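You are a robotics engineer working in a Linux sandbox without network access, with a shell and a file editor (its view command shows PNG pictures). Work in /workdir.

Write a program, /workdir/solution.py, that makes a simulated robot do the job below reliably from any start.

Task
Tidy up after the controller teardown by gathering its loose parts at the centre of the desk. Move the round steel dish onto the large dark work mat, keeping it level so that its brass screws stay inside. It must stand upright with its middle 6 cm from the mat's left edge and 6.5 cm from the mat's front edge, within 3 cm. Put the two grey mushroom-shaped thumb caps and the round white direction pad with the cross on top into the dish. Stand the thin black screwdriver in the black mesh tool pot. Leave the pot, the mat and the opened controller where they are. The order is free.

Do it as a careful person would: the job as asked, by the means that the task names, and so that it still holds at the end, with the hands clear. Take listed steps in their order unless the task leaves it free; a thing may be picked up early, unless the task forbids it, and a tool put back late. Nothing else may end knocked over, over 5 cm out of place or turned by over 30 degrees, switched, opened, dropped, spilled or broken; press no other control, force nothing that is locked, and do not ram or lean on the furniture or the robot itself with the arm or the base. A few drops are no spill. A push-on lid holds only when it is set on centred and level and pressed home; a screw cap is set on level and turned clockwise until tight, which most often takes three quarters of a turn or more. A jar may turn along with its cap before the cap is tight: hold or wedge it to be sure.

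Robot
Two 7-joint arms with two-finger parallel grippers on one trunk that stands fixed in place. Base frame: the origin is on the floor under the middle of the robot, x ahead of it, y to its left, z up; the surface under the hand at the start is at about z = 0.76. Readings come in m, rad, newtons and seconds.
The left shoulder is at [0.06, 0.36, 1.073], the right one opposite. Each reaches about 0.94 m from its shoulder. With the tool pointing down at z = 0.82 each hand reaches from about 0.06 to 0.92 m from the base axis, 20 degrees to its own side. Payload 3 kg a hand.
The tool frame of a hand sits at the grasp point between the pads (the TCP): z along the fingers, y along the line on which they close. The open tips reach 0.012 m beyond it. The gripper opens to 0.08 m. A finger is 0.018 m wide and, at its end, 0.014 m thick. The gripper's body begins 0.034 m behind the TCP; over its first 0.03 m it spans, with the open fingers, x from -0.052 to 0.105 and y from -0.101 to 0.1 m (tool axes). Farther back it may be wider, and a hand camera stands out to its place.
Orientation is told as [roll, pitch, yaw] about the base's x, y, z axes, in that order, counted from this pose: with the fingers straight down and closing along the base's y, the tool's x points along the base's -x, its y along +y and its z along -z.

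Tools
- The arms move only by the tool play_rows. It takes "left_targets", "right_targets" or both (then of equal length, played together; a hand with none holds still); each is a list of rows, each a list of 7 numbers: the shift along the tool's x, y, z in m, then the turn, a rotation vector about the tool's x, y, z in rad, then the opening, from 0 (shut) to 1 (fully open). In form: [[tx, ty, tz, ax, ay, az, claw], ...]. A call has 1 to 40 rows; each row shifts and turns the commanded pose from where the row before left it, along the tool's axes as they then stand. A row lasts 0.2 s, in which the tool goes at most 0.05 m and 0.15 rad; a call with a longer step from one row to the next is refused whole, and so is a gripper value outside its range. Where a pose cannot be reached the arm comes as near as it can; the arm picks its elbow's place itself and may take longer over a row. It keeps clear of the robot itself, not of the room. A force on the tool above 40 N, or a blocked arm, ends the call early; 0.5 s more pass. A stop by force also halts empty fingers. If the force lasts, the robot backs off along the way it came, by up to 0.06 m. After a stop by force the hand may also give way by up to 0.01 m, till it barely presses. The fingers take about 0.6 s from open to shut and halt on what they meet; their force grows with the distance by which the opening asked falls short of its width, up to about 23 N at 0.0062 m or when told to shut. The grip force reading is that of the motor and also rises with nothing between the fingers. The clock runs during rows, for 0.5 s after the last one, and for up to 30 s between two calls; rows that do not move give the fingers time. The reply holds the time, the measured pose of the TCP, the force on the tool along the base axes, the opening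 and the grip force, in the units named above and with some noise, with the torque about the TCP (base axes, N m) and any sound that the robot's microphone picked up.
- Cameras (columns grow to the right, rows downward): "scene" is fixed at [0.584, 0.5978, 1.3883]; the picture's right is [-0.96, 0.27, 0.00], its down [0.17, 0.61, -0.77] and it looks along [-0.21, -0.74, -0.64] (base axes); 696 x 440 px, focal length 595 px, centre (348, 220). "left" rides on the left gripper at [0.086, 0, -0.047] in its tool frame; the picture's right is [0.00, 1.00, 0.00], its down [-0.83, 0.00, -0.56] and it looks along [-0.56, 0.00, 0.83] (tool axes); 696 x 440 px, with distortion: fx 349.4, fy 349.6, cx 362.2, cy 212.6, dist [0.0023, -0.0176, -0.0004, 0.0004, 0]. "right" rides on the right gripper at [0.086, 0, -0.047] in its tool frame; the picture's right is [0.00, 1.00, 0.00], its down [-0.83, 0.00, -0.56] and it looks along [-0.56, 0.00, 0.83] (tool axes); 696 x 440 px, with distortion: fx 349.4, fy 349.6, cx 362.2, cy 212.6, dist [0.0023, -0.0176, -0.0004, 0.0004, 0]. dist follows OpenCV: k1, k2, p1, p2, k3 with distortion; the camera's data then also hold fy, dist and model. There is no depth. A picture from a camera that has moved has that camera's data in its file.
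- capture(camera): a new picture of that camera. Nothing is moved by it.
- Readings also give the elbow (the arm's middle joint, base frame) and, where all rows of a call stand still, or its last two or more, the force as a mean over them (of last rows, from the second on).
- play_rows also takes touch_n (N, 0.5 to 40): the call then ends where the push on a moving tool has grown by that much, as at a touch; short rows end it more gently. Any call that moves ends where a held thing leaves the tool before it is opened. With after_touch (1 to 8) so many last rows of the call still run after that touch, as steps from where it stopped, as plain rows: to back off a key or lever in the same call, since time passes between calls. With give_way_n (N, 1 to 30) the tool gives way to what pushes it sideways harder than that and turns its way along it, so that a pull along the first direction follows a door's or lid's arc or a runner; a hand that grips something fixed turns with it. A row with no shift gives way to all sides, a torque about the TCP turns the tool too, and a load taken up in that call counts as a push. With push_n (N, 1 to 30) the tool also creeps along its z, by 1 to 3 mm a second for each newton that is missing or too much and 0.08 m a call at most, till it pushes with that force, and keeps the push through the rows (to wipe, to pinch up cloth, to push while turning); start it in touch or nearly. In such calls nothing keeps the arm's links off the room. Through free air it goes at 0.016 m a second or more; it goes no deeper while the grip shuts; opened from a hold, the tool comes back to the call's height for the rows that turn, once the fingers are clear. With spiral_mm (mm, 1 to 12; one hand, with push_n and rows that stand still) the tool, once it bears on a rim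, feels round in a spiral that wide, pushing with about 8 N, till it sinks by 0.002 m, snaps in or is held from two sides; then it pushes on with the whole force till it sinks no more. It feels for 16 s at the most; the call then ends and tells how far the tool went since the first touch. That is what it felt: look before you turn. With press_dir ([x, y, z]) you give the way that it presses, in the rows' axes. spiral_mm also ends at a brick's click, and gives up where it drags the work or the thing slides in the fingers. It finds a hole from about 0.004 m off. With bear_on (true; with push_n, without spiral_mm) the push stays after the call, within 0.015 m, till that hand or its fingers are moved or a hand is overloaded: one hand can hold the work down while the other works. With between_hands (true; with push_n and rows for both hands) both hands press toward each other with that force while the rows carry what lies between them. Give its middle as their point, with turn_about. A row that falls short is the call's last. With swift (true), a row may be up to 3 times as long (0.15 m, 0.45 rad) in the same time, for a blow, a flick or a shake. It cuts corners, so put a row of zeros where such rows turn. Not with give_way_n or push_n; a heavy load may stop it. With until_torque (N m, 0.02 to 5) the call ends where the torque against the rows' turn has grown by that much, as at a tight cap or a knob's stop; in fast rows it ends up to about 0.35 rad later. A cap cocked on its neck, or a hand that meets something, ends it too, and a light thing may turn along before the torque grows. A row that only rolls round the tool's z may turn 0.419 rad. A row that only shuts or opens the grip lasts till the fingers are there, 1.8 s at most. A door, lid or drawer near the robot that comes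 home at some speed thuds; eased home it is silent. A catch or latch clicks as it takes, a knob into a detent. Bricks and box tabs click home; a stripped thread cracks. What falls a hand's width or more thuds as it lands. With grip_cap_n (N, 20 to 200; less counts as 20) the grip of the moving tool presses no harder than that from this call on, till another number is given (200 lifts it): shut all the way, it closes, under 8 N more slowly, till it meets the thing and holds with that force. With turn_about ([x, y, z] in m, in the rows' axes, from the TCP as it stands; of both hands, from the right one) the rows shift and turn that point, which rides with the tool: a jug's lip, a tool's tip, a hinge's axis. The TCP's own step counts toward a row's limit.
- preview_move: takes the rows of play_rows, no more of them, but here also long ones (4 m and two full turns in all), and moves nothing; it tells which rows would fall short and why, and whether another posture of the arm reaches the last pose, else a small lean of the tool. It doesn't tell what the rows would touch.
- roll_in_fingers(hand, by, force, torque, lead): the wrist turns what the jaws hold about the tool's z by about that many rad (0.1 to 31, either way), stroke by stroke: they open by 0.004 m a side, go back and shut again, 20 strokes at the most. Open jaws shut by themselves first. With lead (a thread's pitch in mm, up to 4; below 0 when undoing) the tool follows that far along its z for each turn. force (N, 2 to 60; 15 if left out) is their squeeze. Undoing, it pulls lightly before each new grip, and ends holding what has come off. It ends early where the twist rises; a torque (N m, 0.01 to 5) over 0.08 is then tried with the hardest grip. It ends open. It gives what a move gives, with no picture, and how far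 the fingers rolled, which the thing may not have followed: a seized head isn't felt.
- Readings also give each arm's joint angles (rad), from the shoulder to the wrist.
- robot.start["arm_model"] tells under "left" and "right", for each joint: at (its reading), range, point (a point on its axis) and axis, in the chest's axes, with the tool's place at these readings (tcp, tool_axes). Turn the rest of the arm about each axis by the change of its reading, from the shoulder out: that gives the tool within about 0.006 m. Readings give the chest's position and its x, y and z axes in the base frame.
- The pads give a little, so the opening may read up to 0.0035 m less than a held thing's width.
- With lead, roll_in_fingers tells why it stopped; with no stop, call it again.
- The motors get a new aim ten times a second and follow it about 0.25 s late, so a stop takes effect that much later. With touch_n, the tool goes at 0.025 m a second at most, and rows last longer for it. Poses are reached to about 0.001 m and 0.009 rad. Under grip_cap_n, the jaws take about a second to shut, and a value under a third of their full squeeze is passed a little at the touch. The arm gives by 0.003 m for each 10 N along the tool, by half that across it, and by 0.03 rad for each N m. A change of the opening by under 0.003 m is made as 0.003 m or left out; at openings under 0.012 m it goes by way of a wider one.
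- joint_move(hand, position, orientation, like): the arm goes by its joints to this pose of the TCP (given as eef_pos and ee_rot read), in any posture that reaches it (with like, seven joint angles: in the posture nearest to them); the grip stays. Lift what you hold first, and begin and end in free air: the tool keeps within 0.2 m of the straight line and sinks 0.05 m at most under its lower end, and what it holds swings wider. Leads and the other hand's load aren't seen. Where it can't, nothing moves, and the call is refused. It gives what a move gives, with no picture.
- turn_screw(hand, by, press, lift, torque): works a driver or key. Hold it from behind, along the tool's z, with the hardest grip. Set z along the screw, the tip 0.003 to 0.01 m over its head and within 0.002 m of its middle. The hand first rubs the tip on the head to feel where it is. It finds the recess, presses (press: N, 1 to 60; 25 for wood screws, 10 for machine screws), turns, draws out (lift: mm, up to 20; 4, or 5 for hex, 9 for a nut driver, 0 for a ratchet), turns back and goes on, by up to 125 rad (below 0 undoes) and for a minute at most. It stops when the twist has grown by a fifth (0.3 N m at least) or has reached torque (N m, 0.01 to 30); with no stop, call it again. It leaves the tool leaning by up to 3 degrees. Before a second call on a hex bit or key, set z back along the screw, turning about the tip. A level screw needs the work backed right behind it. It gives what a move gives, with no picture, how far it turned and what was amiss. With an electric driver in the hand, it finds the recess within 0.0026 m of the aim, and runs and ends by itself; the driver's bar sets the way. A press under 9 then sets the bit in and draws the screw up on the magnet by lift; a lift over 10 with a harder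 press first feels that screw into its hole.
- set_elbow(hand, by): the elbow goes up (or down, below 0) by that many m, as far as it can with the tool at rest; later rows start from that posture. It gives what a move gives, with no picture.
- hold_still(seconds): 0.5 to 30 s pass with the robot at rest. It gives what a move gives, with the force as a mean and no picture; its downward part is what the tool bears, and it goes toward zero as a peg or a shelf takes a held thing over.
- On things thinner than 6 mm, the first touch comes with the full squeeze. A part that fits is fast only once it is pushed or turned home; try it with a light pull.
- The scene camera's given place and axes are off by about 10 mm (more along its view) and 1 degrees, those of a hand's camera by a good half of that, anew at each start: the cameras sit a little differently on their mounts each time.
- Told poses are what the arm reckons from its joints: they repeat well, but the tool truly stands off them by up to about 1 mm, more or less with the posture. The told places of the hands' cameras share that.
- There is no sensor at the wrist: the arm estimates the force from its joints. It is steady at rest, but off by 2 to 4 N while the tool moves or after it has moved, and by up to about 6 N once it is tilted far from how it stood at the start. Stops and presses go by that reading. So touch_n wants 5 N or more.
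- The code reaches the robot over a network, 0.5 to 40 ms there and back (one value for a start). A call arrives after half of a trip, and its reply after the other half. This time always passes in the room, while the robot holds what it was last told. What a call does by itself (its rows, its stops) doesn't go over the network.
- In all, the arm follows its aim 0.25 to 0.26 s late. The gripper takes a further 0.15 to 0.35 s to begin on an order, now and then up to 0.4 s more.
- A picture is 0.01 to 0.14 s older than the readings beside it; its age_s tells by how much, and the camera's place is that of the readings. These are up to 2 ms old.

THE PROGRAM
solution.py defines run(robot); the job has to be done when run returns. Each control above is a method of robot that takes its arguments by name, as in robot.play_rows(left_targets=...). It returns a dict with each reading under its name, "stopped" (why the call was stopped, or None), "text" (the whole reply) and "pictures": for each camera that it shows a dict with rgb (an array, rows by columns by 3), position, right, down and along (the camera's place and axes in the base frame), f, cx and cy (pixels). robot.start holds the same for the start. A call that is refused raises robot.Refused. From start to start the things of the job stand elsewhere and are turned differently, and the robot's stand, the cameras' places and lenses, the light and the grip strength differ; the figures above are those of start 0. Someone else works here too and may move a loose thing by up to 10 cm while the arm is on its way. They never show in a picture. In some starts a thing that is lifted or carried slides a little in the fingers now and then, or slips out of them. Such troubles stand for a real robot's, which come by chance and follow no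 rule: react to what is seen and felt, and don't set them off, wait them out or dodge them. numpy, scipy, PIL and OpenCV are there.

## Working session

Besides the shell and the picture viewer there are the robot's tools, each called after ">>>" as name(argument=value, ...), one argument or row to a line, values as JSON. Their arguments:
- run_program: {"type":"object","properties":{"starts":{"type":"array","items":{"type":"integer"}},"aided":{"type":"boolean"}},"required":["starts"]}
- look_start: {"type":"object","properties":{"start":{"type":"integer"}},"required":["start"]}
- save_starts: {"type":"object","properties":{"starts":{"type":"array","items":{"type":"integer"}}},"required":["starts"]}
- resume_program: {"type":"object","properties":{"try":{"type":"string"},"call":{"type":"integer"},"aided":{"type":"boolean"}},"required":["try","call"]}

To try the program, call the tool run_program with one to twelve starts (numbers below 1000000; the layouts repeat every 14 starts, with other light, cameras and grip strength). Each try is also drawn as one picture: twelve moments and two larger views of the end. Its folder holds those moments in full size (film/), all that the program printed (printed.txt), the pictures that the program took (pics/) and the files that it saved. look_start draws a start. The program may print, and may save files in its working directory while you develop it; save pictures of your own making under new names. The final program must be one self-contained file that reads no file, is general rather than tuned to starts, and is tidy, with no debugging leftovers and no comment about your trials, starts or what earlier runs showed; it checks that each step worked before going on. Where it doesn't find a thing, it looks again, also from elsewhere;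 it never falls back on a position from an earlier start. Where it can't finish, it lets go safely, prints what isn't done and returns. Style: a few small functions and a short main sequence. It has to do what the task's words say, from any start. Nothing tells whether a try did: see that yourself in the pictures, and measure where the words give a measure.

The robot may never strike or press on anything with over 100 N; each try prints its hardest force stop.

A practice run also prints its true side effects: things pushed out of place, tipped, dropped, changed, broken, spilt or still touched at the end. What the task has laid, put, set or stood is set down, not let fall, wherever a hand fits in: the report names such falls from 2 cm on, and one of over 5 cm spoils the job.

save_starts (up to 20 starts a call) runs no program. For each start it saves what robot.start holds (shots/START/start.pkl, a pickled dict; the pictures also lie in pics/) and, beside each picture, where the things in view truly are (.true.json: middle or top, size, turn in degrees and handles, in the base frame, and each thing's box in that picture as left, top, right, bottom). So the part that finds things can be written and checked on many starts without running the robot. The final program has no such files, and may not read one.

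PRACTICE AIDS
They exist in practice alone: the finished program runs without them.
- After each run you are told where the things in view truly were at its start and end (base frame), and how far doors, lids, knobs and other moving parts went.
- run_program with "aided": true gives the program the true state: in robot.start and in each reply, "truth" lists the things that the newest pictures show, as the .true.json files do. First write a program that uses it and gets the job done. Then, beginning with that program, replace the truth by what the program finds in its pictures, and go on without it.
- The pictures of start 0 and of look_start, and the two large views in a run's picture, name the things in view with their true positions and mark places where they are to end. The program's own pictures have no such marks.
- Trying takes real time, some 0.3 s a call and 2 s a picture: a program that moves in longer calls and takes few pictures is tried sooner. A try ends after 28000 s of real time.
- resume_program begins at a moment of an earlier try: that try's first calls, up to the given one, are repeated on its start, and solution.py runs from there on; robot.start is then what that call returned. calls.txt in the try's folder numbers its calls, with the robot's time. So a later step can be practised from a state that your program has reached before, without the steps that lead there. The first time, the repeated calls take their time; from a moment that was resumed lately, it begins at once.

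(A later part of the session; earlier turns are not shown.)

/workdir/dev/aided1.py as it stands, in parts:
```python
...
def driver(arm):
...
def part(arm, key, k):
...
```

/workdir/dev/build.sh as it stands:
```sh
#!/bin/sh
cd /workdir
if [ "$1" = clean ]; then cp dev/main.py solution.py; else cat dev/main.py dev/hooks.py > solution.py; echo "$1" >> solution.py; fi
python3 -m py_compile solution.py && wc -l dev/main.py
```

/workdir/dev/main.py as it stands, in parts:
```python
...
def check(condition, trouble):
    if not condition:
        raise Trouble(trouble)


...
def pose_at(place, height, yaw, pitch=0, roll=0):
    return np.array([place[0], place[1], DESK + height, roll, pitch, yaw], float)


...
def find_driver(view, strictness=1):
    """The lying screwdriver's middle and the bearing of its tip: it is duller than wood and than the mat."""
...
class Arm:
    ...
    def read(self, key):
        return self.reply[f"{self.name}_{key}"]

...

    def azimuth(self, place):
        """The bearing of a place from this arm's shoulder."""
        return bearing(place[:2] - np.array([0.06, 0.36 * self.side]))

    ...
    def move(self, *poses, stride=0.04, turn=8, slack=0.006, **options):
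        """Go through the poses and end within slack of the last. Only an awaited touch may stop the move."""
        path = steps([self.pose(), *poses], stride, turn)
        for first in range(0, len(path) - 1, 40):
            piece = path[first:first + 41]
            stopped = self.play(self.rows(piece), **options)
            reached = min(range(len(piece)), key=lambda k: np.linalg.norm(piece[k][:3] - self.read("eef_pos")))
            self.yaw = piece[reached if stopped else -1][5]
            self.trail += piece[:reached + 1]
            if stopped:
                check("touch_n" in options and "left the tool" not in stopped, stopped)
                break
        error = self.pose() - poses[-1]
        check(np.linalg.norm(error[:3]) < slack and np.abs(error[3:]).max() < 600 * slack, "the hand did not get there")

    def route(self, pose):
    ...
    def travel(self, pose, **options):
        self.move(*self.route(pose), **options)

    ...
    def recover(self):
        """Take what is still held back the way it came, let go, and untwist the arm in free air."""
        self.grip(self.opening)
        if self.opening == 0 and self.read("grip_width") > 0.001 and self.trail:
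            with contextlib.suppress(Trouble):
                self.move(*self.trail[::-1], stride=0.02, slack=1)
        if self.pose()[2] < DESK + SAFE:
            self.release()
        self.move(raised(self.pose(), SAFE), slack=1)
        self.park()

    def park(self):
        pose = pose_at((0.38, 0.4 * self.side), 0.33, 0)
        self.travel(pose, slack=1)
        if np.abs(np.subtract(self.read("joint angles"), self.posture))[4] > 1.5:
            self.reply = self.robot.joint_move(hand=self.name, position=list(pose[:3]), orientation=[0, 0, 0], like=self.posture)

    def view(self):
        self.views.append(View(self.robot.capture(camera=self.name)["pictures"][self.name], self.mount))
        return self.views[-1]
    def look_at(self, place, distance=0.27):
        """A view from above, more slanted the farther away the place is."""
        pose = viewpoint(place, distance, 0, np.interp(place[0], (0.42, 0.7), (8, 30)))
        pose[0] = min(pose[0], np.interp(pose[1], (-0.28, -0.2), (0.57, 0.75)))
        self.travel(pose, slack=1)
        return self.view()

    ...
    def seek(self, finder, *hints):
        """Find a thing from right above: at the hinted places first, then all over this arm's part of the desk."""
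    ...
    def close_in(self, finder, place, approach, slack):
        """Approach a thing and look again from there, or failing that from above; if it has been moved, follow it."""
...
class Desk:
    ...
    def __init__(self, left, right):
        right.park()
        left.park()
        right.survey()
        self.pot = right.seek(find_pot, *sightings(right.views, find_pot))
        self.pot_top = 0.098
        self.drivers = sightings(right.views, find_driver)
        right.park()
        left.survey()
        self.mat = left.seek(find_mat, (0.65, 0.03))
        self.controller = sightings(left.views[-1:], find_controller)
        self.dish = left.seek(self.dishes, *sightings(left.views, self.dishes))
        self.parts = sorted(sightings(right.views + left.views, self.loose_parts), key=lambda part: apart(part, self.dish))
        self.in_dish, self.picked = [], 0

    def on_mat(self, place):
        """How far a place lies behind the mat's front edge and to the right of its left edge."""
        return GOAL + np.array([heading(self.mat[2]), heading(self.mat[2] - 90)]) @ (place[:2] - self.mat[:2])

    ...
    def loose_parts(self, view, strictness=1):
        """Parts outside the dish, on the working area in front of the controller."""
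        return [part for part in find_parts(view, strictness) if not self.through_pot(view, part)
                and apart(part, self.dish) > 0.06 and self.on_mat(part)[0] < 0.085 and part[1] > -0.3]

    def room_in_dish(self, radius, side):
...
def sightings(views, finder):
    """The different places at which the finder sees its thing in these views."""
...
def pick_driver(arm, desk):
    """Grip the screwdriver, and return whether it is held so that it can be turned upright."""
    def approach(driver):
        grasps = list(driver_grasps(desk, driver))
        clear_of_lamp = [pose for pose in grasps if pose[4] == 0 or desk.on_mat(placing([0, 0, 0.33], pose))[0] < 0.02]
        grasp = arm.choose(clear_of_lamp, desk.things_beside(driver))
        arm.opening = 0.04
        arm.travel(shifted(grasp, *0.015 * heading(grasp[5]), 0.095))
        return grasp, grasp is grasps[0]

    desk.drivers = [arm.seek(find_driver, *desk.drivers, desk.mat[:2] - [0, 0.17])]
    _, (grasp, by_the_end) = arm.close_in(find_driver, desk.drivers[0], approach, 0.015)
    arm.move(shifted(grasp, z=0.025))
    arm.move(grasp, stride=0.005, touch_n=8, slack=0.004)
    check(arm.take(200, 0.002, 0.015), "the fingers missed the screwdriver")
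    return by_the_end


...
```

```bash
cd /workdir && python3 - <<'EOF'
p='dev/main.py'; s=open(p).read()
def rep(a,b):
    global s
    assert s.count(a)==1,(a,s.count(a)); s=s.replace(a,b)
rep('''        error = self.pose() - poses[-1]
        check(np.linalg.norm(error[:3]) < slack and np.abs(error[3:]).max() < 600 * slack, "the hand did not get there")
''','''        check(self.is_at(poses[-1], slack), "the hand did not get there")
''')
rep('''    def azimuth(self, place):
''','''    def is_at(self, pose, slack):
        error = self.pose() - pose
        return np.linalg.norm(error[:3]) < slack and np.abs(error[3:]).max() < 600 * slack

    def azimuth(self, place):
''')
rep('''        """Take what is still held back the way it came, let go, and untwist the arm in free air."""''',
    '''        """Take what is still held back the way it came, let go and park."""''')
rep('''    def park(self):
        pose = pose_at((0.38, 0.4 * self.side), 0.33, 0)
        self.travel(pose, slack=1)
        if np.abs(np.subtract(self.read("joint angles"), self.posture))[4] > 1.5:
            self.reply = self.robot.joint_move(hand=self.name, position=list(pose[:3]), orientation=[0, 0, 0], like=self.posture)
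''','''    def park(self):
        """Go to the side of the desk; an arm that is stuck or twisted goes there by its joints."""
        pose = pose_at((0.38, 0.4 * self.side), 0.33, 0)
        self.travel(pose, slack=1)
        if not self.is_at(pose, 0.02) or abs(self.read("joint angles")[4] - self.posture[4]) > 1.5:
            self.reply = self.robot.joint_move(hand=self.name, position=list(pose[:3]), orientation=[0, 0, 0], like=self.posture)
            self.yaw = 0
''')
rep('''        self.drivers = sightings(right.views, find_driver)
        right.park()
''','''        right.park()
''')
rep('''        self.controller = sightings(left.views[-1:], find_controller)
''','''        self.controller = sightings(left.views[-1:], find_controller)
        self.drivers = sightings(right.views, self.loose_drivers)
''')
rep('''self.on_mat(part)[0] < 0.085 and part[1] > -0.3]
''','''self.on_mat(part)[0] < 0.085 and -0.3 < part[1] < 0.47]

    def loose_drivers(self, view, strictness=1):
        """Screwdrivers on the working area, which ends short of the controller and the soldering tools."""
        return [driver for driver in find_driver(view, strictness) if self.on_mat(driver)[0] < 0.13 and driver[1] > -0.47]
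''')
rep("desk.drivers = [arm.seek(find_driver, *desk.drivers, desk.mat[:2] - [0, 0.17])]","desk.drivers = [arm.seek(desk.loose_drivers, *desk.drivers, desk.mat[:2] - [0, 0.17])]")
rep("arm.close_in(find_driver, desk.drivers[0], approach, 0.015)","arm.close_in(desk.loose_drivers, desk.drivers[0], approach, 0.015)")
open(p,'w').write(s)
EOF
cat > /tmp/test_run.py <<'EOF'

def run(robot):
    arm = Arm(robot, "right", -1)
    arm.yaw = 180
    arm.posture = [0.112, -0.29, 0.155, 2.271, 0.051, 1.162, 0.241]
    arm.park()
    arm.look_at((0.53, -0.35))
EOF
cat dev/main.py /tmp/test_run.py dev/hooks.py > solution.py; grep -n "215.8\|218.1" runs/025_start52/calls.txt
```

```text
136:136 215.8 s play_rows
137:137 218.1 s play_rows
```

>>> resume_program(
  try="025_start52",
  call=136,
  aided=true,
)

```text
start 52: the program ran to its end; ended at 226 s after 4 calls; force stops 0; side effects: none; picture: runs/026_start52/film.png
truly, at the start (base frame, m): screw dish middle [0.601, 0.216, 0.772], turned -55.0 degrees; black work mat top [0.693, -0.01, 0.763], turned -90.0 degrees; black precision screwdriver middle [0.697, -0.187, 0.769], turned 161.0 degrees; tool pot middle [0.528, -0.356, 0.809], turned 153.0 degrees; white direction pad middle [0.391, 0.205, 0.764], turned 116.0 degrees; used thumb cap middle [0.435, 0.253, 0.77], turned -124.0 degrees; used thumb cap middle [0.533, -0.008, 0.77], turned -20.0 degrees; repair card middle [0.66, 0.33, 0.76], turned -86.0 degrees; white cell pack middle [0.771, 0.252, 0.765], turned -87.0 degrees; open ink pad middle [0.765, 0.365, 0.765], turned -90.0 degrees; blue cell pack middle [0.813, 0.256, 0.765], turned -95.0 degrees; rubber stamp middle [0.85, 0.37, 0.799], turned -90.0 degrees; parts scale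 tare button middle [0.704, 0.515, 0.779], slid to -0.0 (shut 0.0, open 0.002); right motor lead middle [0.751, -0.146, 0.792]
truly, at the end (base frame, m): screw dish middle [0.601, 0.216, 0.772], turned -55.0 degrees; black work mat top [0.693, -0.01, 0.763], turned -90.0 degrees; black precision screwdriver middle [0.538, -0.361, 0.823], turned -116.0 degrees; tool pot middle [0.528, -0.354, 0.809], turned 152.0 degrees; white direction pad middle [0.618, 0.229, 0.78], turned 82.0 degrees; used thumb cap middle [0.609, 0.197, 0.784], turned 180.0 degrees; used thumb cap middle [0.586, 0.213, 0.784], turned 4.0 degrees; green thumbstick board middle [0.69, -0.445, 0.772], turned -85.0 degrees; silicone heat mat middle [0.688, -0.438, 0.761], turned -88.0 degrees; foam swab middle [0.712, -0.325, 0.763], turned -8.0 degrees; soldering iron cord middle [0.672, -0.563, 0.766]; soldering temperature dial middle [0.783, -0.5, 0.78], turned to 130.0 degrees (shut 0.0, open 250.0); right motor lead middle [0.751, -0.146, 0.792]; grey-faced rumble motor middle [0.739, -0.132, 0.772], turned -86.0 degrees; red battery lead middle [0.764, -0.138, 0.794]; soldering iron middle [0.711, -0.625, 0.798], turned 90.0 degrees
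truly, parts that move: parts scale tare button slides from 0 (shut) to 2 (open) mm: -0 at the start, -0 to -0 on the way, -0 at the end; inner thumbstick turns from 0 (shut) to 22 (open) degrees: 0 at the start, 0 to 0 on the way, 0 at the end; soldering temperature dial turns from 0 (shut) to 250 (open) degrees: 130 at the start, 130 to 130 on the way, 130 at the end; soldering station switch slides from 0 (shut) to 10 (open) mm: 0 at the start, 0 to 0 on the way, 0 at the end; right trigger turns from 0 (shut) to 18 (open) degrees: -0 at the start, -0 to -0 on the way, -0 at the end; charge key slides from 0 (shut) to 2 (open) mm: -0 at the start, -0 to -0 on the way, -0 at the end; right bumper button slides from 0 (shut) to 1 (open) mm: -0 at the start, -0 to -0 on the way, -0 at the end
```

```bash
cd /workdir && cat runs/026_start52/out.txt | cut -c1-260
```

```text
1 218.1 r park/travel [ 0.381 -0.596  0.95 ] [ -0.  28. 169.] w 0.0799 F [ 1. -2.  0.] q567 [-1.1  0.3 -2.9]  {'right hand out of reach, approached as far as the arm can': "row 9 (row 9: the arm would meet the robot's body; short by 0.004 m and 0.052 rad)"}
2 223.9 r park [ 0.38 -0.4   1.09] [-0.  0. -0.] w 0.0799 F [ 1. -3. -0.] q567 [-0.   1.2 -0.1]  
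3 226.2 r look_at/travel [ 0.531 -0.35   0.96 ] [0. 8. 0.] w 0.0799 F [-0. -1.  0.] q567 [0.  0.9 0. ]  
4 capture 0 look_at
```

```bash
cd /workdir && dev/build.sh "_FAULTS.update({'gather_parts/drop_off_part/close_in/approach': 3, 'stand_driver/close_in/approach/travel': 1, 'move_dish': 2})"
```

```text
707 dev/main.py
```

>>> run_program(
  starts=[56,57,58,59,60,61,62,63],
  aided=true,
)

```text
start 56: the program ran to its end; ended at 298 s after 171 calls; force stops 0; side effects: none; picture: runs/027_start56/film.png
truly, at the start (base frame, m): screw dish middle [0.541, -0.027, 0.772], turned -68.0 degrees; black work mat top [0.693, -0.01, 0.763], turned -90.0 degrees; black precision screwdriver middle [0.697, -0.187, 0.769], turned 161.0 degrees; tool pot middle [0.552, -0.385, 0.809], turned 171.0 degrees; white direction pad middle [0.476, 0.188, 0.764], turned 113.0 degrees; used thumb cap middle [0.429, 0.116, 0.77], turned 39.0 degrees; used thumb cap middle [0.453, -0.134, 0.77], turned 62.0 degrees; green thumbstick board middle [0.69, -0.445, 0.772], turned -85.0 degrees; silicone heat mat middle [0.688, -0.438, 0.761], turned -88.0 degrees; foam swab middle [0.712, -0.325, 0.763], turned -8.0 degrees; soldering iron cord middle [0.671, -0.568, 0.766]; soldering station switch middle [0.815, -0.515, 0.833], slid to 0.0 (shut 0.0, open 0.01); repair card middle [0.66, 0.33, 0.76], turned -86.0 degrees
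truly, at the end (base frame, m): screw dish middle [0.694, -0.01, 0.775], turned -66.0 degrees; black work mat top [0.693, -0.01, 0.763], turned -90.0 degrees; black precision screwdriver middle [0.553, -0.409, 0.829], turned 119.0 degrees; tool pot middle [0.552, -0.385, 0.809], turned 171.0 degrees; white direction pad middle [0.708, 0.007, 0.782], turned -126.0 degrees; used thumb cap middle [0.676, -0.01, 0.789], turned 71.0 degrees; used thumb cap middle [0.697, -0.023, 0.787], turned 40.0 degrees; repair card middle [0.66, 0.33, 0.76], turned -86.0 degrees
truly, parts that move: soldering station switch slides from 0 (shut) to 10 (open) mm: 0 at the start, 0 to 0 on the way, 0 at the end; inner thumbstick turns from 0 (shut) to 22 (open) degrees: 0 at the start, 0 to 0 on the way, 0 at the end; right trigger turns from 0 (shut) to 18 (open) degrees: -0 at the start, -0 to -0 on the way, -0 at the end; soldering temperature dial turns from 0 (shut) to 250 (open) degrees: 130 at the start, 130 to 130 on the way, 130 at the end; parts scale tare button slides from 0 (shut) to 2 (open) mm: -0 at the start, -0 to -0 on the way, -0 at the end; right bumper button slides from 0 (shut) to 1 (open) mm: -0 at the start, -0 to -0 on the way, -0 at the end; right paddle microswitch button slides from 0 (shut) to 1 (open) mm: -0 at the start, -0 to -0 on the way, -0 at the end; right trigger microswitch button slides from 0 (shut) to 1 (open) mm: -0 at the start, -0 to -0 on the way, -0 at the end
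Trouble in putting the parts in the dish: injected: the held thing left the tool
Trouble in standing the screwdriver in the pot: injected: the held thing left the tool
Trouble in moving the dish onto the mat: injected: the held thing left the tool

start 57: the program ran to its end; ended at 280 s after 164 calls; force stops 0; side effects: none; picture: runs/027_start57/film.png
truly, at the start (base frame, m): screw dish middle [0.52, 0.295, 0.772], turned -172.0 degrees; black work mat top [0.643, 0.04, 0.763], turned -90.0 degrees; black precision screwdriver middle [0.647, -0.137, 0.769], turned 161.0 degrees; tool pot middle [0.368, -0.273, 0.809], turned -145.0 degrees; white direction pad middle [0.538, -0.073, 0.764], turned 144.0 degrees; used thumb cap middle [0.378, -0.042, 0.77], turned 178.0 degrees; used thumb cap middle [0.496, -0.149, 0.77], turned -18.0 degrees; right motor lead middle [0.701, -0.096, 0.792]; red battery lead middle [0.714, -0.088, 0.794]; right trigger middle [0.763, -0.127, 0.8], turned to -0.0 degrees (shut 0.0, open 18.0); grey-faced rumble motor middle [0.689, -0.082, 0.772], turned -86.0 degrees; opened game controller middle [0.741, -0.071, 0.792], turned -107.0 degrees; right bumper button middle [0.768, -0.122, 0.783], slid to -0.0 (shut 0.0, open 0.001); left motor lead middle [0.721, -0.034, 0.789]; pouch battery middle [0.697, -0.055, 0.773], turned -62.0 degrees; foam swab middle [0.662, -0.275, 0.763], turned -8.0 degrees
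truly, at the end (base frame, m): screw dish middle [0.644, 0.042, 0.775], turned -170.0 degrees; black work mat top [0.643, 0.04, 0.763], turned -90.0 degrees; black precision screwdriver middle [0.376, -0.295, 0.829], turned 137.0 degrees; tool pot middle [0.368, -0.273, 0.809], turned -145.0 degrees; white direction pad middle [0.653, 0.033, 0.784], turned 104.0 degrees; used thumb cap middle [0.659, 0.056, 0.787], turned 130.0 degrees; used thumb cap middle [0.623, 0.042, 0.787], turned 24.0 degrees; repair card middle [0.61, 0.38, 0.76], turned -86.0 degrees; green thumbstick board middle [0.64, -0.395, 0.772], turned -85.0 degrees; silicone heat mat middle [0.638, -0.388, 0.761], turned -88.0 degrees; soldering iron cord middle [0.621, -0.518, 0.766]; soldering iron middle [0.655, -0.58, 0.798], turned 90.0 degrees
truly, parts that move: right trigger turns from 0 (shut) to 18 (open) degrees: -0 at the start, -0 to -0 on the way, -0 at the end; right bumper button slides from 0 (shut) to 1 (open) mm: -0 at the start, -0 to -0 on the way, -0 at the end; parts scale tare button slides from 0 (shut) to 2 (open) mm: -0 at the start, -0 to -0 on the way, -0 at the end; soldering station switch slides from 0 (shut) to 10 (open) mm: 0 at the start, 0 to 0 on the way, 0 at the end; soldering temperature dial turns from 0 (shut) to 250 (open) degrees: 130 at the start, 130 to 130 on the way, 130 at the end; inner thumbstick turns from 0 (shut) to 22 (open) degrees: 0 at the start, 0 to 0 on the way, 0 at the end; left trigger turns from 0 (shut) to 18 (open) degrees: -0 at the start, -0 to -0 on the way, -0 at the end; outer thumbstick turns from 0 (shut) to 22 (open) degrees: 0 at the start, 0 to 0 on the way, 0 at the end
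Trouble in putting the parts in the dish: injected: the held thing left the tool
Trouble in standing the screwdriver in the pot: injected: the held thing left the tool
Trouble in moving the dish onto the mat: injected: the held thing left the tool

start 58: the program ran to its end; ended at 344 s after 188 calls; force stops 1, the hardest at 40 N; side effects: none; picture: runs/027_start58/film.png
truly, at the start (base frame, m): screw dish middle [0.566, 0.309, 0.772], turned -176.0 degrees; black work mat top [0.693, 0.09, 0.763], turned -90.0 degrees; black precision screwdriver middle [0.697, -0.087, 0.769], turned 161.0 degrees; tool pot middle [0.437, -0.239, 0.809], turned 33.0 degrees; white direction pad middle [0.498, 0.198, 0.764], turned -59.0 degrees; used thumb cap middle [0.552, -0.016, 0.77], turned -141.0 degrees; used thumb cap middle [0.609, -0.009, 0.77], turned 47.0 degrees; red battery lead middle [0.764, -0.038, 0.794]; right trigger middle [0.813, -0.077, 0.8], turned to -0.0 degrees (shut 0.0, open 18.0); grey-faced rumble motor middle [0.739, -0.032, 0.772], turned -86.0 degrees; opened game controller middle [0.791, -0.021, 0.792], turned -107.0 degrees; foam swab middle [0.712, -0.225, 0.763], turned -8.0 degrees; right bumper button middle [0.818, -0.072, 0.783], slid to -0.0 (shut 0.0, open 0.001); pouch battery middle [0.747, -0.005, 0.773], turned -62.0 degrees; wire clip middle [0.814, -0.15, 0.764], turned -90.0 degrees; silver-faced rumble motor middle [0.761, 0.019, 0.772], turned -94.0 degrees
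truly, at the end (base frame, m): screw dish middle [0.693, 0.092, 0.775], turned -179.0 degrees; black work mat top [0.693, 0.09, 0.763], turned -90.0 degrees; black precision screwdriver middle [0.446, -0.268, 0.83], turned -59.0 degrees; tool pot middle [0.438, -0.244, 0.809], turned 33.0 degrees; white direction pad middle [0.701, 0.082, 0.782], turned -113.0 degrees; used thumb cap middle [0.674, 0.092, 0.787], turned -107.0 degrees; used thumb cap middle [0.712, 0.104, 0.787], turned 101.0 degrees; repair card middle [0.66, 0.43, 0.76], turned -86.0 degrees; soldering iron cord middle [0.671, -0.468, 0.766]; soldering iron middle [0.705, -0.53, 0.798], turned 90.0 degrees
truly, parts that move: right trigger turns from 0 (shut) to 18 (open) degrees: -0 at the start, -0 to -0 on the way, -0 at the end; right bumper button slides from 0 (shut) to 1 (open) mm: -0 at the start, -0 to -0 on the way, -0 at the end; soldering station switch slides from 0 (shut) to 10 (open) mm: 0 at the start, 0 to 0 on the way, 0 at the end; soldering temperature dial turns from 0 (shut) to 250 (open) degrees: 130 at the start, 130 to 130 on the way, 130 at the end; parts scale tare button slides from 0 (shut) to 2 (open) mm: -0 at the start, -0 to -0 on the way, -0 at the end; inner thumbstick turns from 0 (shut) to 22 (open) degrees: 0 at the start, 0 to 0 on the way, 0 at the end; outer thumbstick turns from 0 (shut) to 22 (open) degrees: 0 at the start, 0 to 0 on the way, 0 at the end; left trigger turns from 0 (shut) to 18 (open) degrees: -0 at the start, -0 to -0 on the way, -0 at the end
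Trouble in putting the parts in the dish: injected: the held thing left the tool
Trouble in standing the screwdriver in the pot: injected: the held thing left the tool
Trouble in moving the dish onto the mat: injected: the held thing left the tool

start 59: the program ran to its end; ended at 296 s after 175 calls; force stops 0; side effects: none; picture: runs/027_start59/film.png
truly, at the start (base frame, m): screw dish middle [0.54, 0.426, 0.772], turned 101.0 degrees; black work mat top [0.693, 0.09, 0.763], turned -90.0 degrees; black precision screwdriver middle [0.697, -0.087, 0.769], turned 161.0 degrees; tool pot middle [0.516, -0.409, 0.809], turned -38.0 degrees; white direction pad middle [0.537, 0.283, 0.764], turned 149.0 degrees; used thumb cap middle [0.401, 0.181, 0.77], turned 106.0 degrees; used thumb cap middle [0.362, 0.036, 0.77], turned 149.0 degrees; red battery lead middle [0.764, -0.038, 0.794]; grey-faced rumble motor middle [0.739, -0.032, 0.772], turned -86.0 degrees; pouch battery middle [0.747, -0.005, 0.773], turned -62.0 degrees; opened game controller middle [0.791, -0.022, 0.792], turned -107.0 degrees; right trigger middle [0.813, -0.077, 0.8], turned to -0.0 degrees (shut 0.0, open 18.0); silver-faced rumble motor middle [0.761, 0.018, 0.772], turned -94.0 degrees; work mat middle [0.753, -0.003, 0.761], turned -90.0 degrees; left trigger middle [0.841, 0.014, 0.799], turned to -0.0 degrees (shut 0.0, open 18.0); inner thumbstick middle [0.791, -0.002, 0.771], turned to 0.0 degrees (shut 0.0, open 22.0)
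truly, at the end (base frame, m): screw dish middle [0.693, 0.092, 0.775], turned 104.0 degrees; black work mat top [0.693, 0.09, 0.763], turned -90.0 degrees; black precision screwdriver middle [0.513, -0.434, 0.829], turned 114.0 degrees; tool pot middle [0.516, -0.41, 0.809], turned -38.0 degrees; white direction pad middle [0.697, 0.084, 0.781], turned 71.0 degrees; used thumb cap middle [0.674, 0.095, 0.787], turned 122.0 degrees; used thumb cap middle [0.709, 0.113, 0.788], turned 101.0 degrees; repair card middle [0.66, 0.43, 0.76], turned -86.0 degrees; soldering iron cord middle [0.671, -0.468, 0.766]; soldering iron middle [0.705, -0.53, 0.798], turned 90.0 degrees
truly, parts that move: right trigger turns from 0 (shut) to 18 (open) degrees: -0 at the start, -0 to -0 on the way, -0 at the end; left trigger turns from 0 (shut) to 18 (open) degrees: -0 at the start, -0 to -0 on the way, -0 at the end; inner thumbstick turns from 0 (shut) to 22 (open) degrees: 0 at the start, 0 to 0 on the way, 0 at the end; soldering station switch slides from 0 (shut) to 10 (open) mm: 0 at the start, 0 to 0 on the way, 0 at the end; soldering temperature dial turns from 0 (shut) to 250 (open) degrees: 130 at the start, 130 to 130 on the way, 130 at the end; parts scale tare button slides from 0 (shut) to 2 (open) mm: -0 at the start, -0 to -0 on the way, -0 at the end; outer thumbstick turns from 0 (shut) to 22 (open) degrees: 0 at the start, 0 to 0 on the way, 0 at the end; charge key slides from 0 (shut) to 2 (open) mm: -0 at the start, -0 to -0 on the way, -0 at the end
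Trouble in putting the parts in the dish: injected: the held thing left the tool
Trouble in standing the screwdriver in the pot: injected: the held thing left the tool
Trouble in moving the dish onto the mat: injected: the held thing left the tool

start 60: the program ran to its end; ended at 299 s after 175 calls; force stops 0; side effects: none; picture: runs/027_start60/film.png
truly, at the start (base frame, m): screw dish middle [0.541, 0.178, 0.772], turned -95.0 degrees; black work mat top [0.643, 0.04, 0.763], turned -90.0 degrees; black precision screwdriver middle [0.647, -0.137, 0.769], turned 161.0 degrees; tool pot middle [0.38, -0.452, 0.809], turned -85.0 degrees; white direction pad middle [0.408, 0.25, 0.764], turned 34.0 degrees; used thumb cap middle [0.551, 0.058, 0.77], turned 34.0 degrees; used thumb cap middle [0.363, -0.133, 0.77], turned 134.0 degrees; brass screw middle [0.553, 0.191, 0.775], turned -111.0 degrees; white cell pack middle [0.721, 0.302, 0.765], turned -87.0 degrees; brass screw middle [0.554, 0.174, 0.775], turned -41.0 degrees; repair card middle [0.61, 0.38, 0.76], turned -86.0 degrees; blue cell pack middle [0.763, 0.306, 0.765], turned -95.0 degrees; open ink pad middle [0.715, 0.415, 0.765], turned -90.0 degrees; black cell pack middle [0.805, 0.31, 0.765], turned -84.0 degrees; rubber stamp middle [0.8, 0.42, 0.799], turned -90.0 degrees; foam swab middle [0.662, -0.275, 0.763], turned -8.0 degrees
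truly, at the end (base frame, m): screw dish middle [0.645, 0.042, 0.775], turned -86.0 degrees; black work mat top [0.643, 0.04, 0.763], turned -90.0 degrees; black precision screwdriver middle [0.376, -0.475, 0.829], turned 106.0 degrees; tool pot middle [0.38, -0.452, 0.809], turned -85.0 degrees; white direction pad middle [0.66, 0.058, 0.781], turned 87.0 degrees; used thumb cap middle [0.654, 0.031, 0.787], turned -13.0 degrees; used thumb cap middle [0.631, 0.042, 0.787], turned -161.0 degrees; repair card middle [0.61, 0.38, 0.76], turned -86.0 degrees; green thumbstick board middle [0.64, -0.395, 0.772], turned -85.0 degrees; silicone heat mat middle [0.638, -0.388, 0.761], turned -88.0 degrees; soldering iron cord middle [0.621, -0.518, 0.766]; soldering iron middle [0.655, -0.58, 0.798], turned 90.0 degrees; parts scale tare button middle [0.654, 0.565, 0.779], slid to -0.0 (shut 0.0, open 0.002)
truly, parts that move: parts scale tare button slides from 0 (shut) to 2 (open) mm: -0 at the start, -0 to -0 on the way, -0 at the end; soldering station switch slides from 0 (shut) to 10 (open) mm: 0 at the start, 0 to 0 on the way, 0 at the end; soldering temperature dial turns from 0 (shut) to 250 (open) degrees: 130 at the start, 130 to 130 on the way, 130 at the end; right trigger turns from 0 (shut) to 18 (open) degrees: -0 at the start, -0 to -0 on the way, -0 at the end; inner thumbstick turns from 0 (shut) to 22 (open) degrees: 0 at the start, 0 to 0 on the way, 0 at the end; left trigger turns from 0 (shut) to 18 (open) degrees: -0 at the start, -0 to -0 on the way, -0 at the end; right bumper button slides from 0 (shut) to 1 (open) mm: -0 at the start, -0 to -0 on the way, -0 at the end; right paddle microswitch button slides from 0 (shut) to 1 (open) mm: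 -0 at the start, -0 to -0 on the way, -0 at the end
Trouble in putting the parts in the dish: injected: the held thing left the tool
Trouble in standing the screwdriver in the pot: injected: the held thing left the tool
Trouble in moving the dish onto the mat: injected: the held thing left the tool

start 61: the program ran to its end; ended at 348 s after 191 calls; force stops 0; side effects: none; picture: runs/027_start61/film.png
truly, at the start (base frame, m): screw dish middle [0.54, 0.341, 0.772], turned -44.0 degrees; black work mat top [0.693, 0.04, 0.763], turned -90.0 degrees; black precision screwdriver middle [0.697, -0.137, 0.769], turned 161.0 degrees; tool pot middle [0.435, -0.306, 0.809], turned -17.0 degrees; white direction pad middle [0.576, -0.065, 0.764], turned 136.0 degrees; used thumb cap middle [0.4, 0.304, 0.77], turned -1.0 degrees; used thumb cap middle [0.45, -0.085, 0.77], turned -129.0 degrees; right motor lead middle [0.751, -0.096, 0.792]; red battery lead middle [0.764, -0.088, 0.794]; foam swab middle [0.712, -0.275, 0.763], turned -8.0 degrees; grey-faced rumble motor middle [0.739, -0.082, 0.772], turned -86.0 degrees; right trigger middle [0.813, -0.127, 0.8], turned to -0.0 degrees (shut 0.0, open 18.0); pouch battery middle [0.747, -0.055, 0.773], turned -62.0 degrees; opened game controller middle [0.791, -0.072, 0.792], turned -107.0 degrees; green thumbstick board middle [0.69, -0.395, 0.772], turned -85.0 degrees; left motor lead middle [0.771, -0.034, 0.789]
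truly, at the end (base frame, m): screw dish middle [0.694, 0.041, 0.775], turned -38.0 degrees; black work mat top [0.693, 0.04, 0.763], turned -90.0 degrees; black precision screwdriver middle [0.44, -0.33, 0.829], turned -158.0 degrees; tool pot middle [0.435, -0.306, 0.809], turned -17.0 degrees; white direction pad middle [0.672, 0.042, 0.781], turned 170.0 degrees; used thumb cap middle [0.698, 0.03, 0.787], turned -61.0 degrees; used thumb cap middle [0.696, 0.063, 0.787], turned -64.0 degrees; repair card middle [0.66, 0.38, 0.76], turned -86.0 degrees; green thumbstick board middle [0.69, -0.395, 0.772], turned -85.0 degrees
truly, parts that move: right trigger turns from 0 (shut) to 18 (open) degrees: -0 at the start, -0 to -0 on the way, -0 at the end; soldering station switch slides from 0 (shut) to 10 (open) mm: 0 at the start, 0 to 0 on the way, 0 at the end; soldering temperature dial turns from 0 (shut) to 250 (open) degrees: 130 at the start, 130 to 130 on the way, 130 at the end; inner thumbstick turns from 0 (shut) to 22 (open) degrees: 0 at the start, 0 to 0 on the way, 0 at the end; parts scale tare button slides from 0 (shut) to 2 (open) mm: -0 at the start, -0 to -0 on the way, -0 at the end; left trigger turns from 0 (shut) to 18 (open) degrees: -0 at the start, -0 to -0 on the way, -0 at the end; outer thumbstick turns from 0 (shut) to 22 (open) degrees: 0 at the start, 0 to 0 on the way, 0 at the end; right bumper button slides from 0 (shut) to 1 (open) mm: -0 at the start, -0 to -0 on the way, -0 at the end
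Trouble in putting the parts in the dish: injected: the held thing left the tool
Trouble in standing the screwdriver in the pot: injected: the held thing left the tool
Trouble in moving the dish onto the mat: injected: the held thing left the tool

start 62: the program ran to its end; ended at 319 s after 193 calls; force stops 1, the hardest at 40 N; side effects: none; picture: runs/027_start62/film.png
truly, at the start (base frame, m): screw dish middle [0.59, 0.333, 0.772], turned 88.0 degrees; black work mat top [0.743, 0.04, 0.763], turned -90.0 degrees; black precision screwdriver middle [0.747, -0.137, 0.769], turned 161.0 degrees; tool pot middle [0.612, -0.392, 0.809], turned -155.0 degrees; white direction pad middle [0.461, -0.103, 0.764], turned -129.0 degrees; used thumb cap middle [0.629, 0.102, 0.77], turned 45.0 degrees; used thumb cap middle [0.634, -0.081, 0.77], turned 129.0 degrees; repair card middle [0.71, 0.38, 0.76], turned -86.0 degrees
truly, at the end (base frame, m): screw dish middle [0.743, 0.035, 0.775], turned 95.0 degrees; black work mat top [0.744, 0.04, 0.763], turned -90.0 degrees; black precision screwdriver middle [0.613, -0.419, 0.829], turned 117.0 degrees; tool pot middle [0.612, -0.394, 0.809], turned -154.0 degrees; white direction pad middle [0.724, 0.04, 0.783], turned -78.0 degrees; used thumb cap middle [0.751, 0.024, 0.787], turned 4.0 degrees; used thumb cap middle [0.756, 0.053, 0.787], turned -178.0 degrees
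truly, parts that move: soldering temperature dial turns from 0 (shut) to 250 (open) degrees: 130 at the start, 130 to 130 on the way, 130 at the end; soldering station switch slides from 0 (shut) to 10 (open) mm: 0 at the start, 0 to 0 on the way, 0 at the end; inner thumbstick turns from 0 (shut) to 22 (open) degrees: 0 at the start, 0 to 0 on the way, 0 at the end; right trigger turns from 0 (shut) to 18 (open) degrees: -0 at the start, -0 to -0 on the way, -0 at the end; parts scale tare button slides from 0 (shut) to 2 (open) mm: -0 at the start, -0 to -0 on the way, -0 at the end; right bumper button slides from 0 (shut) to 1 (open) mm: -0 at the start, -0 to -0 on the way, -0 at the end; right paddle microswitch button slides from 0 (shut) to 1 (open) mm: -0 at the start, -0 to -0 on the way, -0 at the end; gold reset button slides from 0 (shut) to 1 (open) mm: -0 at the start, -0 to -0 on the way, -0 at the end
Trouble in putting the parts in the dish: injected: the held thing left the tool
Trouble in putting the parts in the dish: stopped in row 15 (left hand): the held thing left the tool; the commanded pose is now the measured one
Trouble in standing the screwdriver in the pot: injected: the held thing left the tool
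Trouble in moving the dish onto the mat: injected: the held thing left the tool

start 63: the program ran to its end; ended at 287 s after 169 calls; force stops 0; side effects: none; picture: runs/027_start63/film.png
truly, at the start (base frame, m): screw dish middle [0.498, 0.287, 0.772], turned 41.0 degrees; black work mat top [0.643, 0.04, 0.763], turned -90.0 degrees; black precision screwdriver middle [0.647, -0.137, 0.769], turned 161.0 degrees; tool pot middle [0.391, -0.256, 0.809], turned 68.0 degrees; white direction pad middle [0.36, 0.032, 0.764], turned -31.0 degrees; used thumb cap middle [0.544, 0.065, 0.77], turned -151.0 degrees; used thumb cap middle [0.431, -0.041, 0.77], turned 112.0 degrees; red battery lead middle [0.714, -0.088, 0.794]; grey-faced rumble motor middle [0.689, -0.082, 0.772], turned -86.0 degrees; repair card middle [0.61, 0.38, 0.76], turned -86.0 degrees; right trigger middle [0.763, -0.127, 0.8], turned to -0.0 degrees (shut 0.0, open 18.0); foam swab middle [0.662, -0.275, 0.763], turned -8.0 degrees; pouch battery middle [0.697, -0.055, 0.773], turned -62.0 degrees; opened game controller middle [0.741, -0.071, 0.792], turned -107.0 degrees
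truly, at the end (base frame, m): screw dish middle [0.644, 0.041, 0.775], turned 45.0 degrees; black work mat top [0.643, 0.04, 0.763], turned -90.0 degrees; black precision screwdriver middle [0.401, -0.277, 0.829], turned 144.0 degrees; tool pot middle [0.391, -0.256, 0.809], turned 68.0 degrees; white direction pad middle [0.651, 0.03, 0.781], turned -68.0 degrees; used thumb cap middle [0.646, 0.052, 0.787], turned 42.0 degrees; used thumb cap middle [0.623, 0.042, 0.787], turned 156.0 degrees; repair card middle [0.61, 0.38, 0.76], turned -86.0 degrees; green thumbstick board middle [0.64, -0.395, 0.772], turned -85.0 degrees; silicone heat mat middle [0.638, -0.388, 0.761], turned -88.0 degrees; soldering iron cord middle [0.621, -0.518, 0.766]; soldering iron middle [0.655, -0.58, 0.798], turned 90.0 degrees; parts scale tare button middle [0.654, 0.565, 0.779], slid to -0.0 (shut 0.0, open 0.002)
truly, parts that move: right trigger turns from 0 (shut) to 18 (open) degrees: -0 at the start, -0 to -0 on the way, -0 at the end; parts scale tare button slides from 0 (shut) to 2 (open) mm: -0 at the start, -0 to -0 on the way, -0 at the end; inner thumbstick turns from 0 (shut) to 22 (open) degrees: 0 at the start, 0 to 0 on the way, 0 at the end; soldering station switch slides from 0 (shut) to 10 (open) mm: 0 at the start, 0 to 0 on the way, 0 at the end; soldering temperature dial turns from 0 (shut) to 250 (open) degrees: 130 at the start, 130 to 130 on the way, 130 at the end; left trigger turns from 0 (shut) to 18 (open) degrees: -0 at the start, -0 to -0 on the way, -0 at the end; outer thumbstick turns from 0 (shut) to 22 (open) degrees: 0 at the start, 0 to 0 on the way, 0 at the end; right bumper button slides from 0 (shut) to 1 (open) mm: -0 at the start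, -0 to -0 on the way, -0 at the end
Trouble in putting the parts in the dish: injected: the held thing left the tool
Trouble in standing the screwdriver in the pot: injected: the held thing left the tool
Trouble in moving the dish onto the mat: injected: the held thing left the tool
```

```bash
cd /workdir && python3 dev/summ2.py '027_*' | sed -e 's/ | #[0-9]* recover moved [a-z0-9]* \[[^]]*\] tilt [0-9]*//g' -e 's/Trouble in [a-z ]*: injected[a-z: ]*//g' | cut -c1-1200
```

```text
027_start56 FAULT gather_parts/drop_off_part/close_in/approach [0.5284, 0.063, 0.8215] | | FAULT stand_driver/close_in/approach/travel [0.6484, -0.2311, 0.9397] | #109 river/close_in/approach/travel moved driver [ 0.664 -0.186  0.769] tilt 90 | | FAULT move_dish [0.5229, 0.022, 0.7866] | 
027_start57 FAULT gather_parts/drop_off_part/close_in/approach [0.4422, 0.0899, 0.8294 | #35 rop_off_part/close_in/approach moved cap0 [0.404 0.054 0.77 ] tilt 180 | | FAULT stand_driver/close_in/approach/travel [0.6304, -0.182, 0.9397] | | FAULT move_dish [0.5035, 0.3437, 0.7865] | 
027_start58 #44 rts/drop_off_part/release/grip STOP stopped in row 1 (left hand): the force on the tool passed its limit at 40 N (the readings are from after the stop); the commanded | FAULT gather_parts/drop_off_part/close_in/approach [0.6005, 0.136, 0.8292] | | FAULT stand_driver/close_in/approach/travel [0.4963, -0.1295, 0.9404] | #108 river/close_in/approach/travel moved driver [ 0.495 -0.203  0.766] tilt 90 | | #129 slide driver [-2.  0. -4.] | FAULT move_dish [0.6537, 0.1795, 0.797] | #160 slide dish [0. 1. 7.] | 
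027_start59 FAULT gather_parts/drop_off_part/close_in/approach [0.438, 0.1902, 0.829] | #70 rop_off_part/close_in/approach moved cap1 [0.44  0.21  0.771] tilt 100 | | #83 _part/close_in/approach/travel moved cap1 [0.385 0.168 0.772] tilt 104 | FAULT stand_driver/close_in/approach/travel [0.6818, -0.1304, 0.9394] | | FAULT move_dish [0.5411, 0.4413, 0.7955] | | #164 slide dish [ 0. -2. -2.]
027_start60 FAULT gather_parts/drop_off_part/close_in/approach [0.4344, 0.2395, 0.8206 | | FAULT stand_driver/close_in/approach/travel [0.3684, -0.1816, 0.9377] | #109 river/close_in/approach/travel moved driver [ 0.384 -0.135  0.766] tilt 90 | | FAULT move_dish [0.5244, 0.2273, 0.7868] | 
027_start61 FAULT gather_parts/drop_off_part/close_in/approach [0.5115, 0.163, 0.8307] | #70 rop_off_part/close_in/approach moved cap1 [0.516 0.227 0.771] tilt 99 | | FAULT stand_driver/close_in/approach/travel [0.4466, -0.2876, 0.9395] | #107 river/close_in/approach/travel moved driver [ 0.531 -0.203  0.766] tilt 90 | | FAULT move_dish [0.6581, 0.1242, 0.7975] | #161 slide dish [1. 1. 9.] | 
027_start62 FAULT gather_parts/drop_off_part/close_in/approach [0.6326, -0.0516, 0.827 | | #70 rop_off_part/close_in/approach STOP stopped in row 15 (left hand): the held thing left the tool; the commanded pose is now the measured one | #70 rop_off_part/close_in/approach moved pad [0.558 0.176 0.764] tilt 0 | Trouble in putting the parts in the dish: stopped in row 15 (left hand): t | #91 ther_parts/pick_part/take/grip STOP stopped in row 2 (left hand): the force on the tool passed its limit at 40 N (the readings are from after the stop); the commanded | FAULT stand_driver/close_in/approach/travel [0.7336, -0.1774, 0.9408] | #134 river/close_in/approach/travel moved driver [ 0.751 -0.125  0.769] tilt 90 | | FAULT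 move_dish [0.5734, 0.3815, 0.7869] | | #180 slide dish [0. 1. 9.] | #182 slide dish [ 0. -6. -7.]
027_start63 FAULT gather_parts/drop_off_part/close_in/approach [0.5382, 0.093, 0.8285] | #35 rop_off_part/close_in/approach moved cap0 [0.522 0.072 0.771] tilt 99 | | FAULT stand_driver/close_in/approach/travel [0.5955, -0.1821, 0.9395] | #109 river/close_in/approach/travel moved driver [ 0.61  -0.137  0.769] tilt 90 | | FAULT move_dish [0.4812, 0.3381, 0.7865] | 
```

```bash
cd /workdir && grep -n -B12 -A8 "passed its limit" runs/027_start58/out.txt | cut -c1-200; grep -n -B10 -A5 "passed its limit" runs/027_start62/out.txt | cut -c1-200; grep -l "passed its limit" runs/0{09,11,17,18,22,25,27}_*/out.txt | while read f; do echo $f $(grep "passed its limit" $f | cut -c1-150); done
```

```text
73-36 62.2 l gather_parts/pick_part/take/grip [0.498 0.197 0.782] [-0.  0. -6.] w 0.0 F [-1. -1.  0.] q567 [-0.3  0.3  0.5]  
74-37 63.8 l gather_parts/pick_part/grip [0.498 0.197 0.782] [-0.  0. -6.] w 0.0419 F [-1. -1.  0.] q567 [-0.3  0.3  0.5]  
75-38 64.7 l gather_parts/pick_part [0.497 0.198 0.774] [ 0. -0. -5.] w 0.0419 F [-1. -1. -0.] q567 [-0.4  0.3  0.5]  
76-39 66.4 l gather_parts/pick_part/take/grip [0.497 0.198 0.774] [ 0. -0. -5.] w 0.0224 F [-1. -1. -2.] q567 [-0.4  0.3  0.5]  
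77-40 69.3 l gather_parts/drop_off_part/close_in/approach [0.575 0.286 0.824] [  0.  -0. -70.] w 0.0224 F [-2. -1. -1.] q567 [-0.4  0.5 -0.8]  
78-        T pad [0.574, 0.284, 0.813] yaw -124.0 tilt 0 in tool [-0.001 -0.001  0.011]
79-41 capture 15 gather_parts/drop_off_part/close_in
80-      find_dish [array([0.566, 0.309])] score [0.56 0.08 0.08 0.07] err [-0.  -0.1]
81-42 70.1 l gather_parts/drop_off_part [0.572 0.292 0.821] [  0.   0. -70.] w 0.0224 F [ 1. -1. -0.] q567 [-0.4  0.5 -0.8]  
82-        T pad [0.572, 0.291, 0.811] yaw -124.0 tilt 0 in tool [-0.001 -0.     0.01 ]
83-43 72.0 l gather_parts/drop_off_part [0.573 0.291 0.791] [  0.   0. -70.] w 0.0216 F [-2. -1.  3.] q567 [-0.5  0.4 -0.8]  
84-        T pad [0.573, 0.289, 0.781] yaw -112.0 tilt 1 in tool [-0.002 -0.001  0.01 ]
85:44 72.8 l gather_parts/drop_off_part/release/grip [0.572 0.291 0.791] [ -0.   1. -70.] w 0.0335 F [ 1. -0. -2.] q567 [-0.5  0.4 -0.7] stopped in row 1 (left hand): the force on the tool passed its 
86-        T pad [0.577, 0.291, 0.779] yaw -115.0 tilt 3 in tool [-0.001  0.005  0.012]
87-45 74.5 l gather_parts/drop_off_part/release [0.573 0.289 0.861] [ -0.   1. -70.] w 0.0335 F [ 0. -2.  0.] q567 [-0.3  0.6 -0.9]  
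88-46 78.0 l gather_parts/look_into_dish/seek/look_at/travel [0.557 0.31  0.96 ] [0. 5. 0.] w 0.0335 F [-1. -1. -2.] q567 [-0.   0.9  0.1]  
89-47 capture 16 gather_parts/look_into_dish/seek/look_at
90-      find_dish [array([0.565, 0.31 ])] score [0.64 0.23 0.16 0.15] err [-0.6  0.6]
91-      parts_in_dish [array([0.574, 0.291])] score [0.48 0.25 0.18 0.09] err 
92-48 80.9 l gather_parts/pick_part/seek/look_at/travel [ 0.59  -0.012  0.959] [-0.  1. -0.] w 0.0335 F [-1.  0. -1.] q567 [-0.3  1.   0.8]  
93-49 capture 17 gather_parts/pick_part/seek/look_at
138-82 135.8 l gather_parts/pick_part/seek/look_at/travel [0.551 0.178 0.959] [-0.  5.  0.] w 0.0122 F [-1.  0.  0.] q567 [-0.1  0.9  0.4]  
139-83 capture 25 gather_parts/pick_part/seek/look_at
140-      find_parts [array([0.556, 0.176])] score [] err [array([-1.6,  0.4])]
141-85 137.9 l gather_parts/pick_part/close_in/approach/travel [0.556 0.176 0.841] [-0.  0. -5.] w 0.0422 F [-1.  1.  0.] q567 [-0.4  0.6  0.6]  
142-86 capture 26 gather_parts/pick_part/close_in
143-      find_parts [array([0.556, 0.176])] score [] err [array([-1.6,  0.2])]
144-87 140.9 l gather_parts/pick_part [0.557 0.176 0.783] [ 0.  0. -5.] w 0.0422 F [-0.  0. -1.] q567 [-0.6  0.5  0.7]  
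145-88 143.4 l gather_parts/pick_part/take/grip [0.557 0.176 0.783] [ 0.  0. -5.] w 0.0 F [-0.  0. -1.] q567 [-0.6  0.5  0.7]  
146-89 144.9 l gather_parts/pick_part/grip [0.557 0.176 0.783] [ 0.  0. -5.] w 0.0414 F [-0.  0. -1.] q567 [-0.6  0.5  0.7]  
147-90 145.8 l gather_parts/pick_part [0.557 0.176 0.774] [-0. -0. -5.] w 0.0414 F [ 0.  2. -0.] q567 [-0.6  0.4  0.7]  
148:91 147.3 l gather_parts/pick_part/take/grip [0.557 0.176 0.775] [-0. -0. -5.] w 0.0229 F [-2.  0. -0.] q567 [-0.6  0.4  0.7] stopped in row 2 (left hand): the force on the tool passed its limit at
149-92 149.7 l gather_parts/drop_off_part/close_in/approach [0.616 0.336 0.824] [-0. -0.  5.] w 0.0229 F [-1. -1. -1.] q567 [-0.4  0.6  0.4]  
150-        T pad [0.617, 0.336, 0.814] yaw -90.0 tilt 0 in tool [-0.001  0.     0.01 ]
151-93 capture 27 gather_parts/drop_off_part/close_in
152-      find_dish [array([0.59 , 0.333])] score [0.6  0.1  0.09 0.08] err [0.5 0.3]
153-94 150.6 l gather_parts/drop_off_part [0.571 0.332 0.821] [ 0. -0.  5.] w 0.0229 F [-1.  1. -0.] q567 [-0.4  0.5  0.4]  
runs/009_start26/out.txt 60 99.0 l gather_part/pick_part/take/grip [ 0.647 -0.038 0.774] [ 0. -0. -19.] w 0.0238 F [-1. 1. 0.] q567 [-0.7 0.9 0.6] stopped in row 1 (lef
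runs/011_start30/out.txt 32 51.7 l gather_parts/pick_part/take/grip [0.498 0.199 0.773] [ 0. 0. -5.] w 0.0233 F [2. 0. 0.] q567 [-0.5 0.3 0.6] stopped in row 3 (left hand):
runs/011_start37/out.txt 47 76.2 l gather_parts/pick_part/take/grip [ 0.371 -0.026 0.775] [ 0. 0. -36.] w 0.0092 F [-0. 0. 1.] q567 [-0.7 0.4 0.8] stopped in row 2 (le
runs/011_start38/out.txt 62 97.2 l gather_parts/pick_part/take/grip [ 0.533 -0.007 0.774] [ -0. 0. -23.] w 0.0098 F [1. 2. 2.] q567 [-0.7 0.6 0.7] stopped in row 2 (left
runs/011_start39/out.txt 32 54.7 l gather_parts/pick_part/take/grip [ 0.362 -0.036 0.775] [ 0. -0. -38.] w 0.0094 F [-0. 1. -3.] q567 [-0.6 0.4 0.7] stopped in row 2 (le
runs/017_start43/out.txt 68 109.6 l gather_parts/drop_off_part [0.501 0.293 0.79 ] [-0. -0. 5.] w 0.0232 F [-1. 0. 2.] q567 [-0.6 0.3 0.6] stopped in row 7 (left hand): t PRINT Trouble in putting the parts in the dish: stopped in row 7 (left hand): the force on the tool passed its limit at 40 N (the readings are from af
runs/027_start58/out.txt 44 72.8 l gather_parts/drop_off_part/release/grip [0.572 0.291 0.791] [ -0. 1. -70.] w 0.0335 F [ 1. -0. -2.] q567 [-0.5 0.4 -0.7] stopped in row 1
runs/027_start62/out.txt 91 147.3 l gather_parts/pick_part/take/grip [0.557 0.176 0.775] [-0. -0. -5.] w 0.0229 F [-2. 0. -0.] q567 [-0.6 0.4 0.7] stopped in row 2 (left ha
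```

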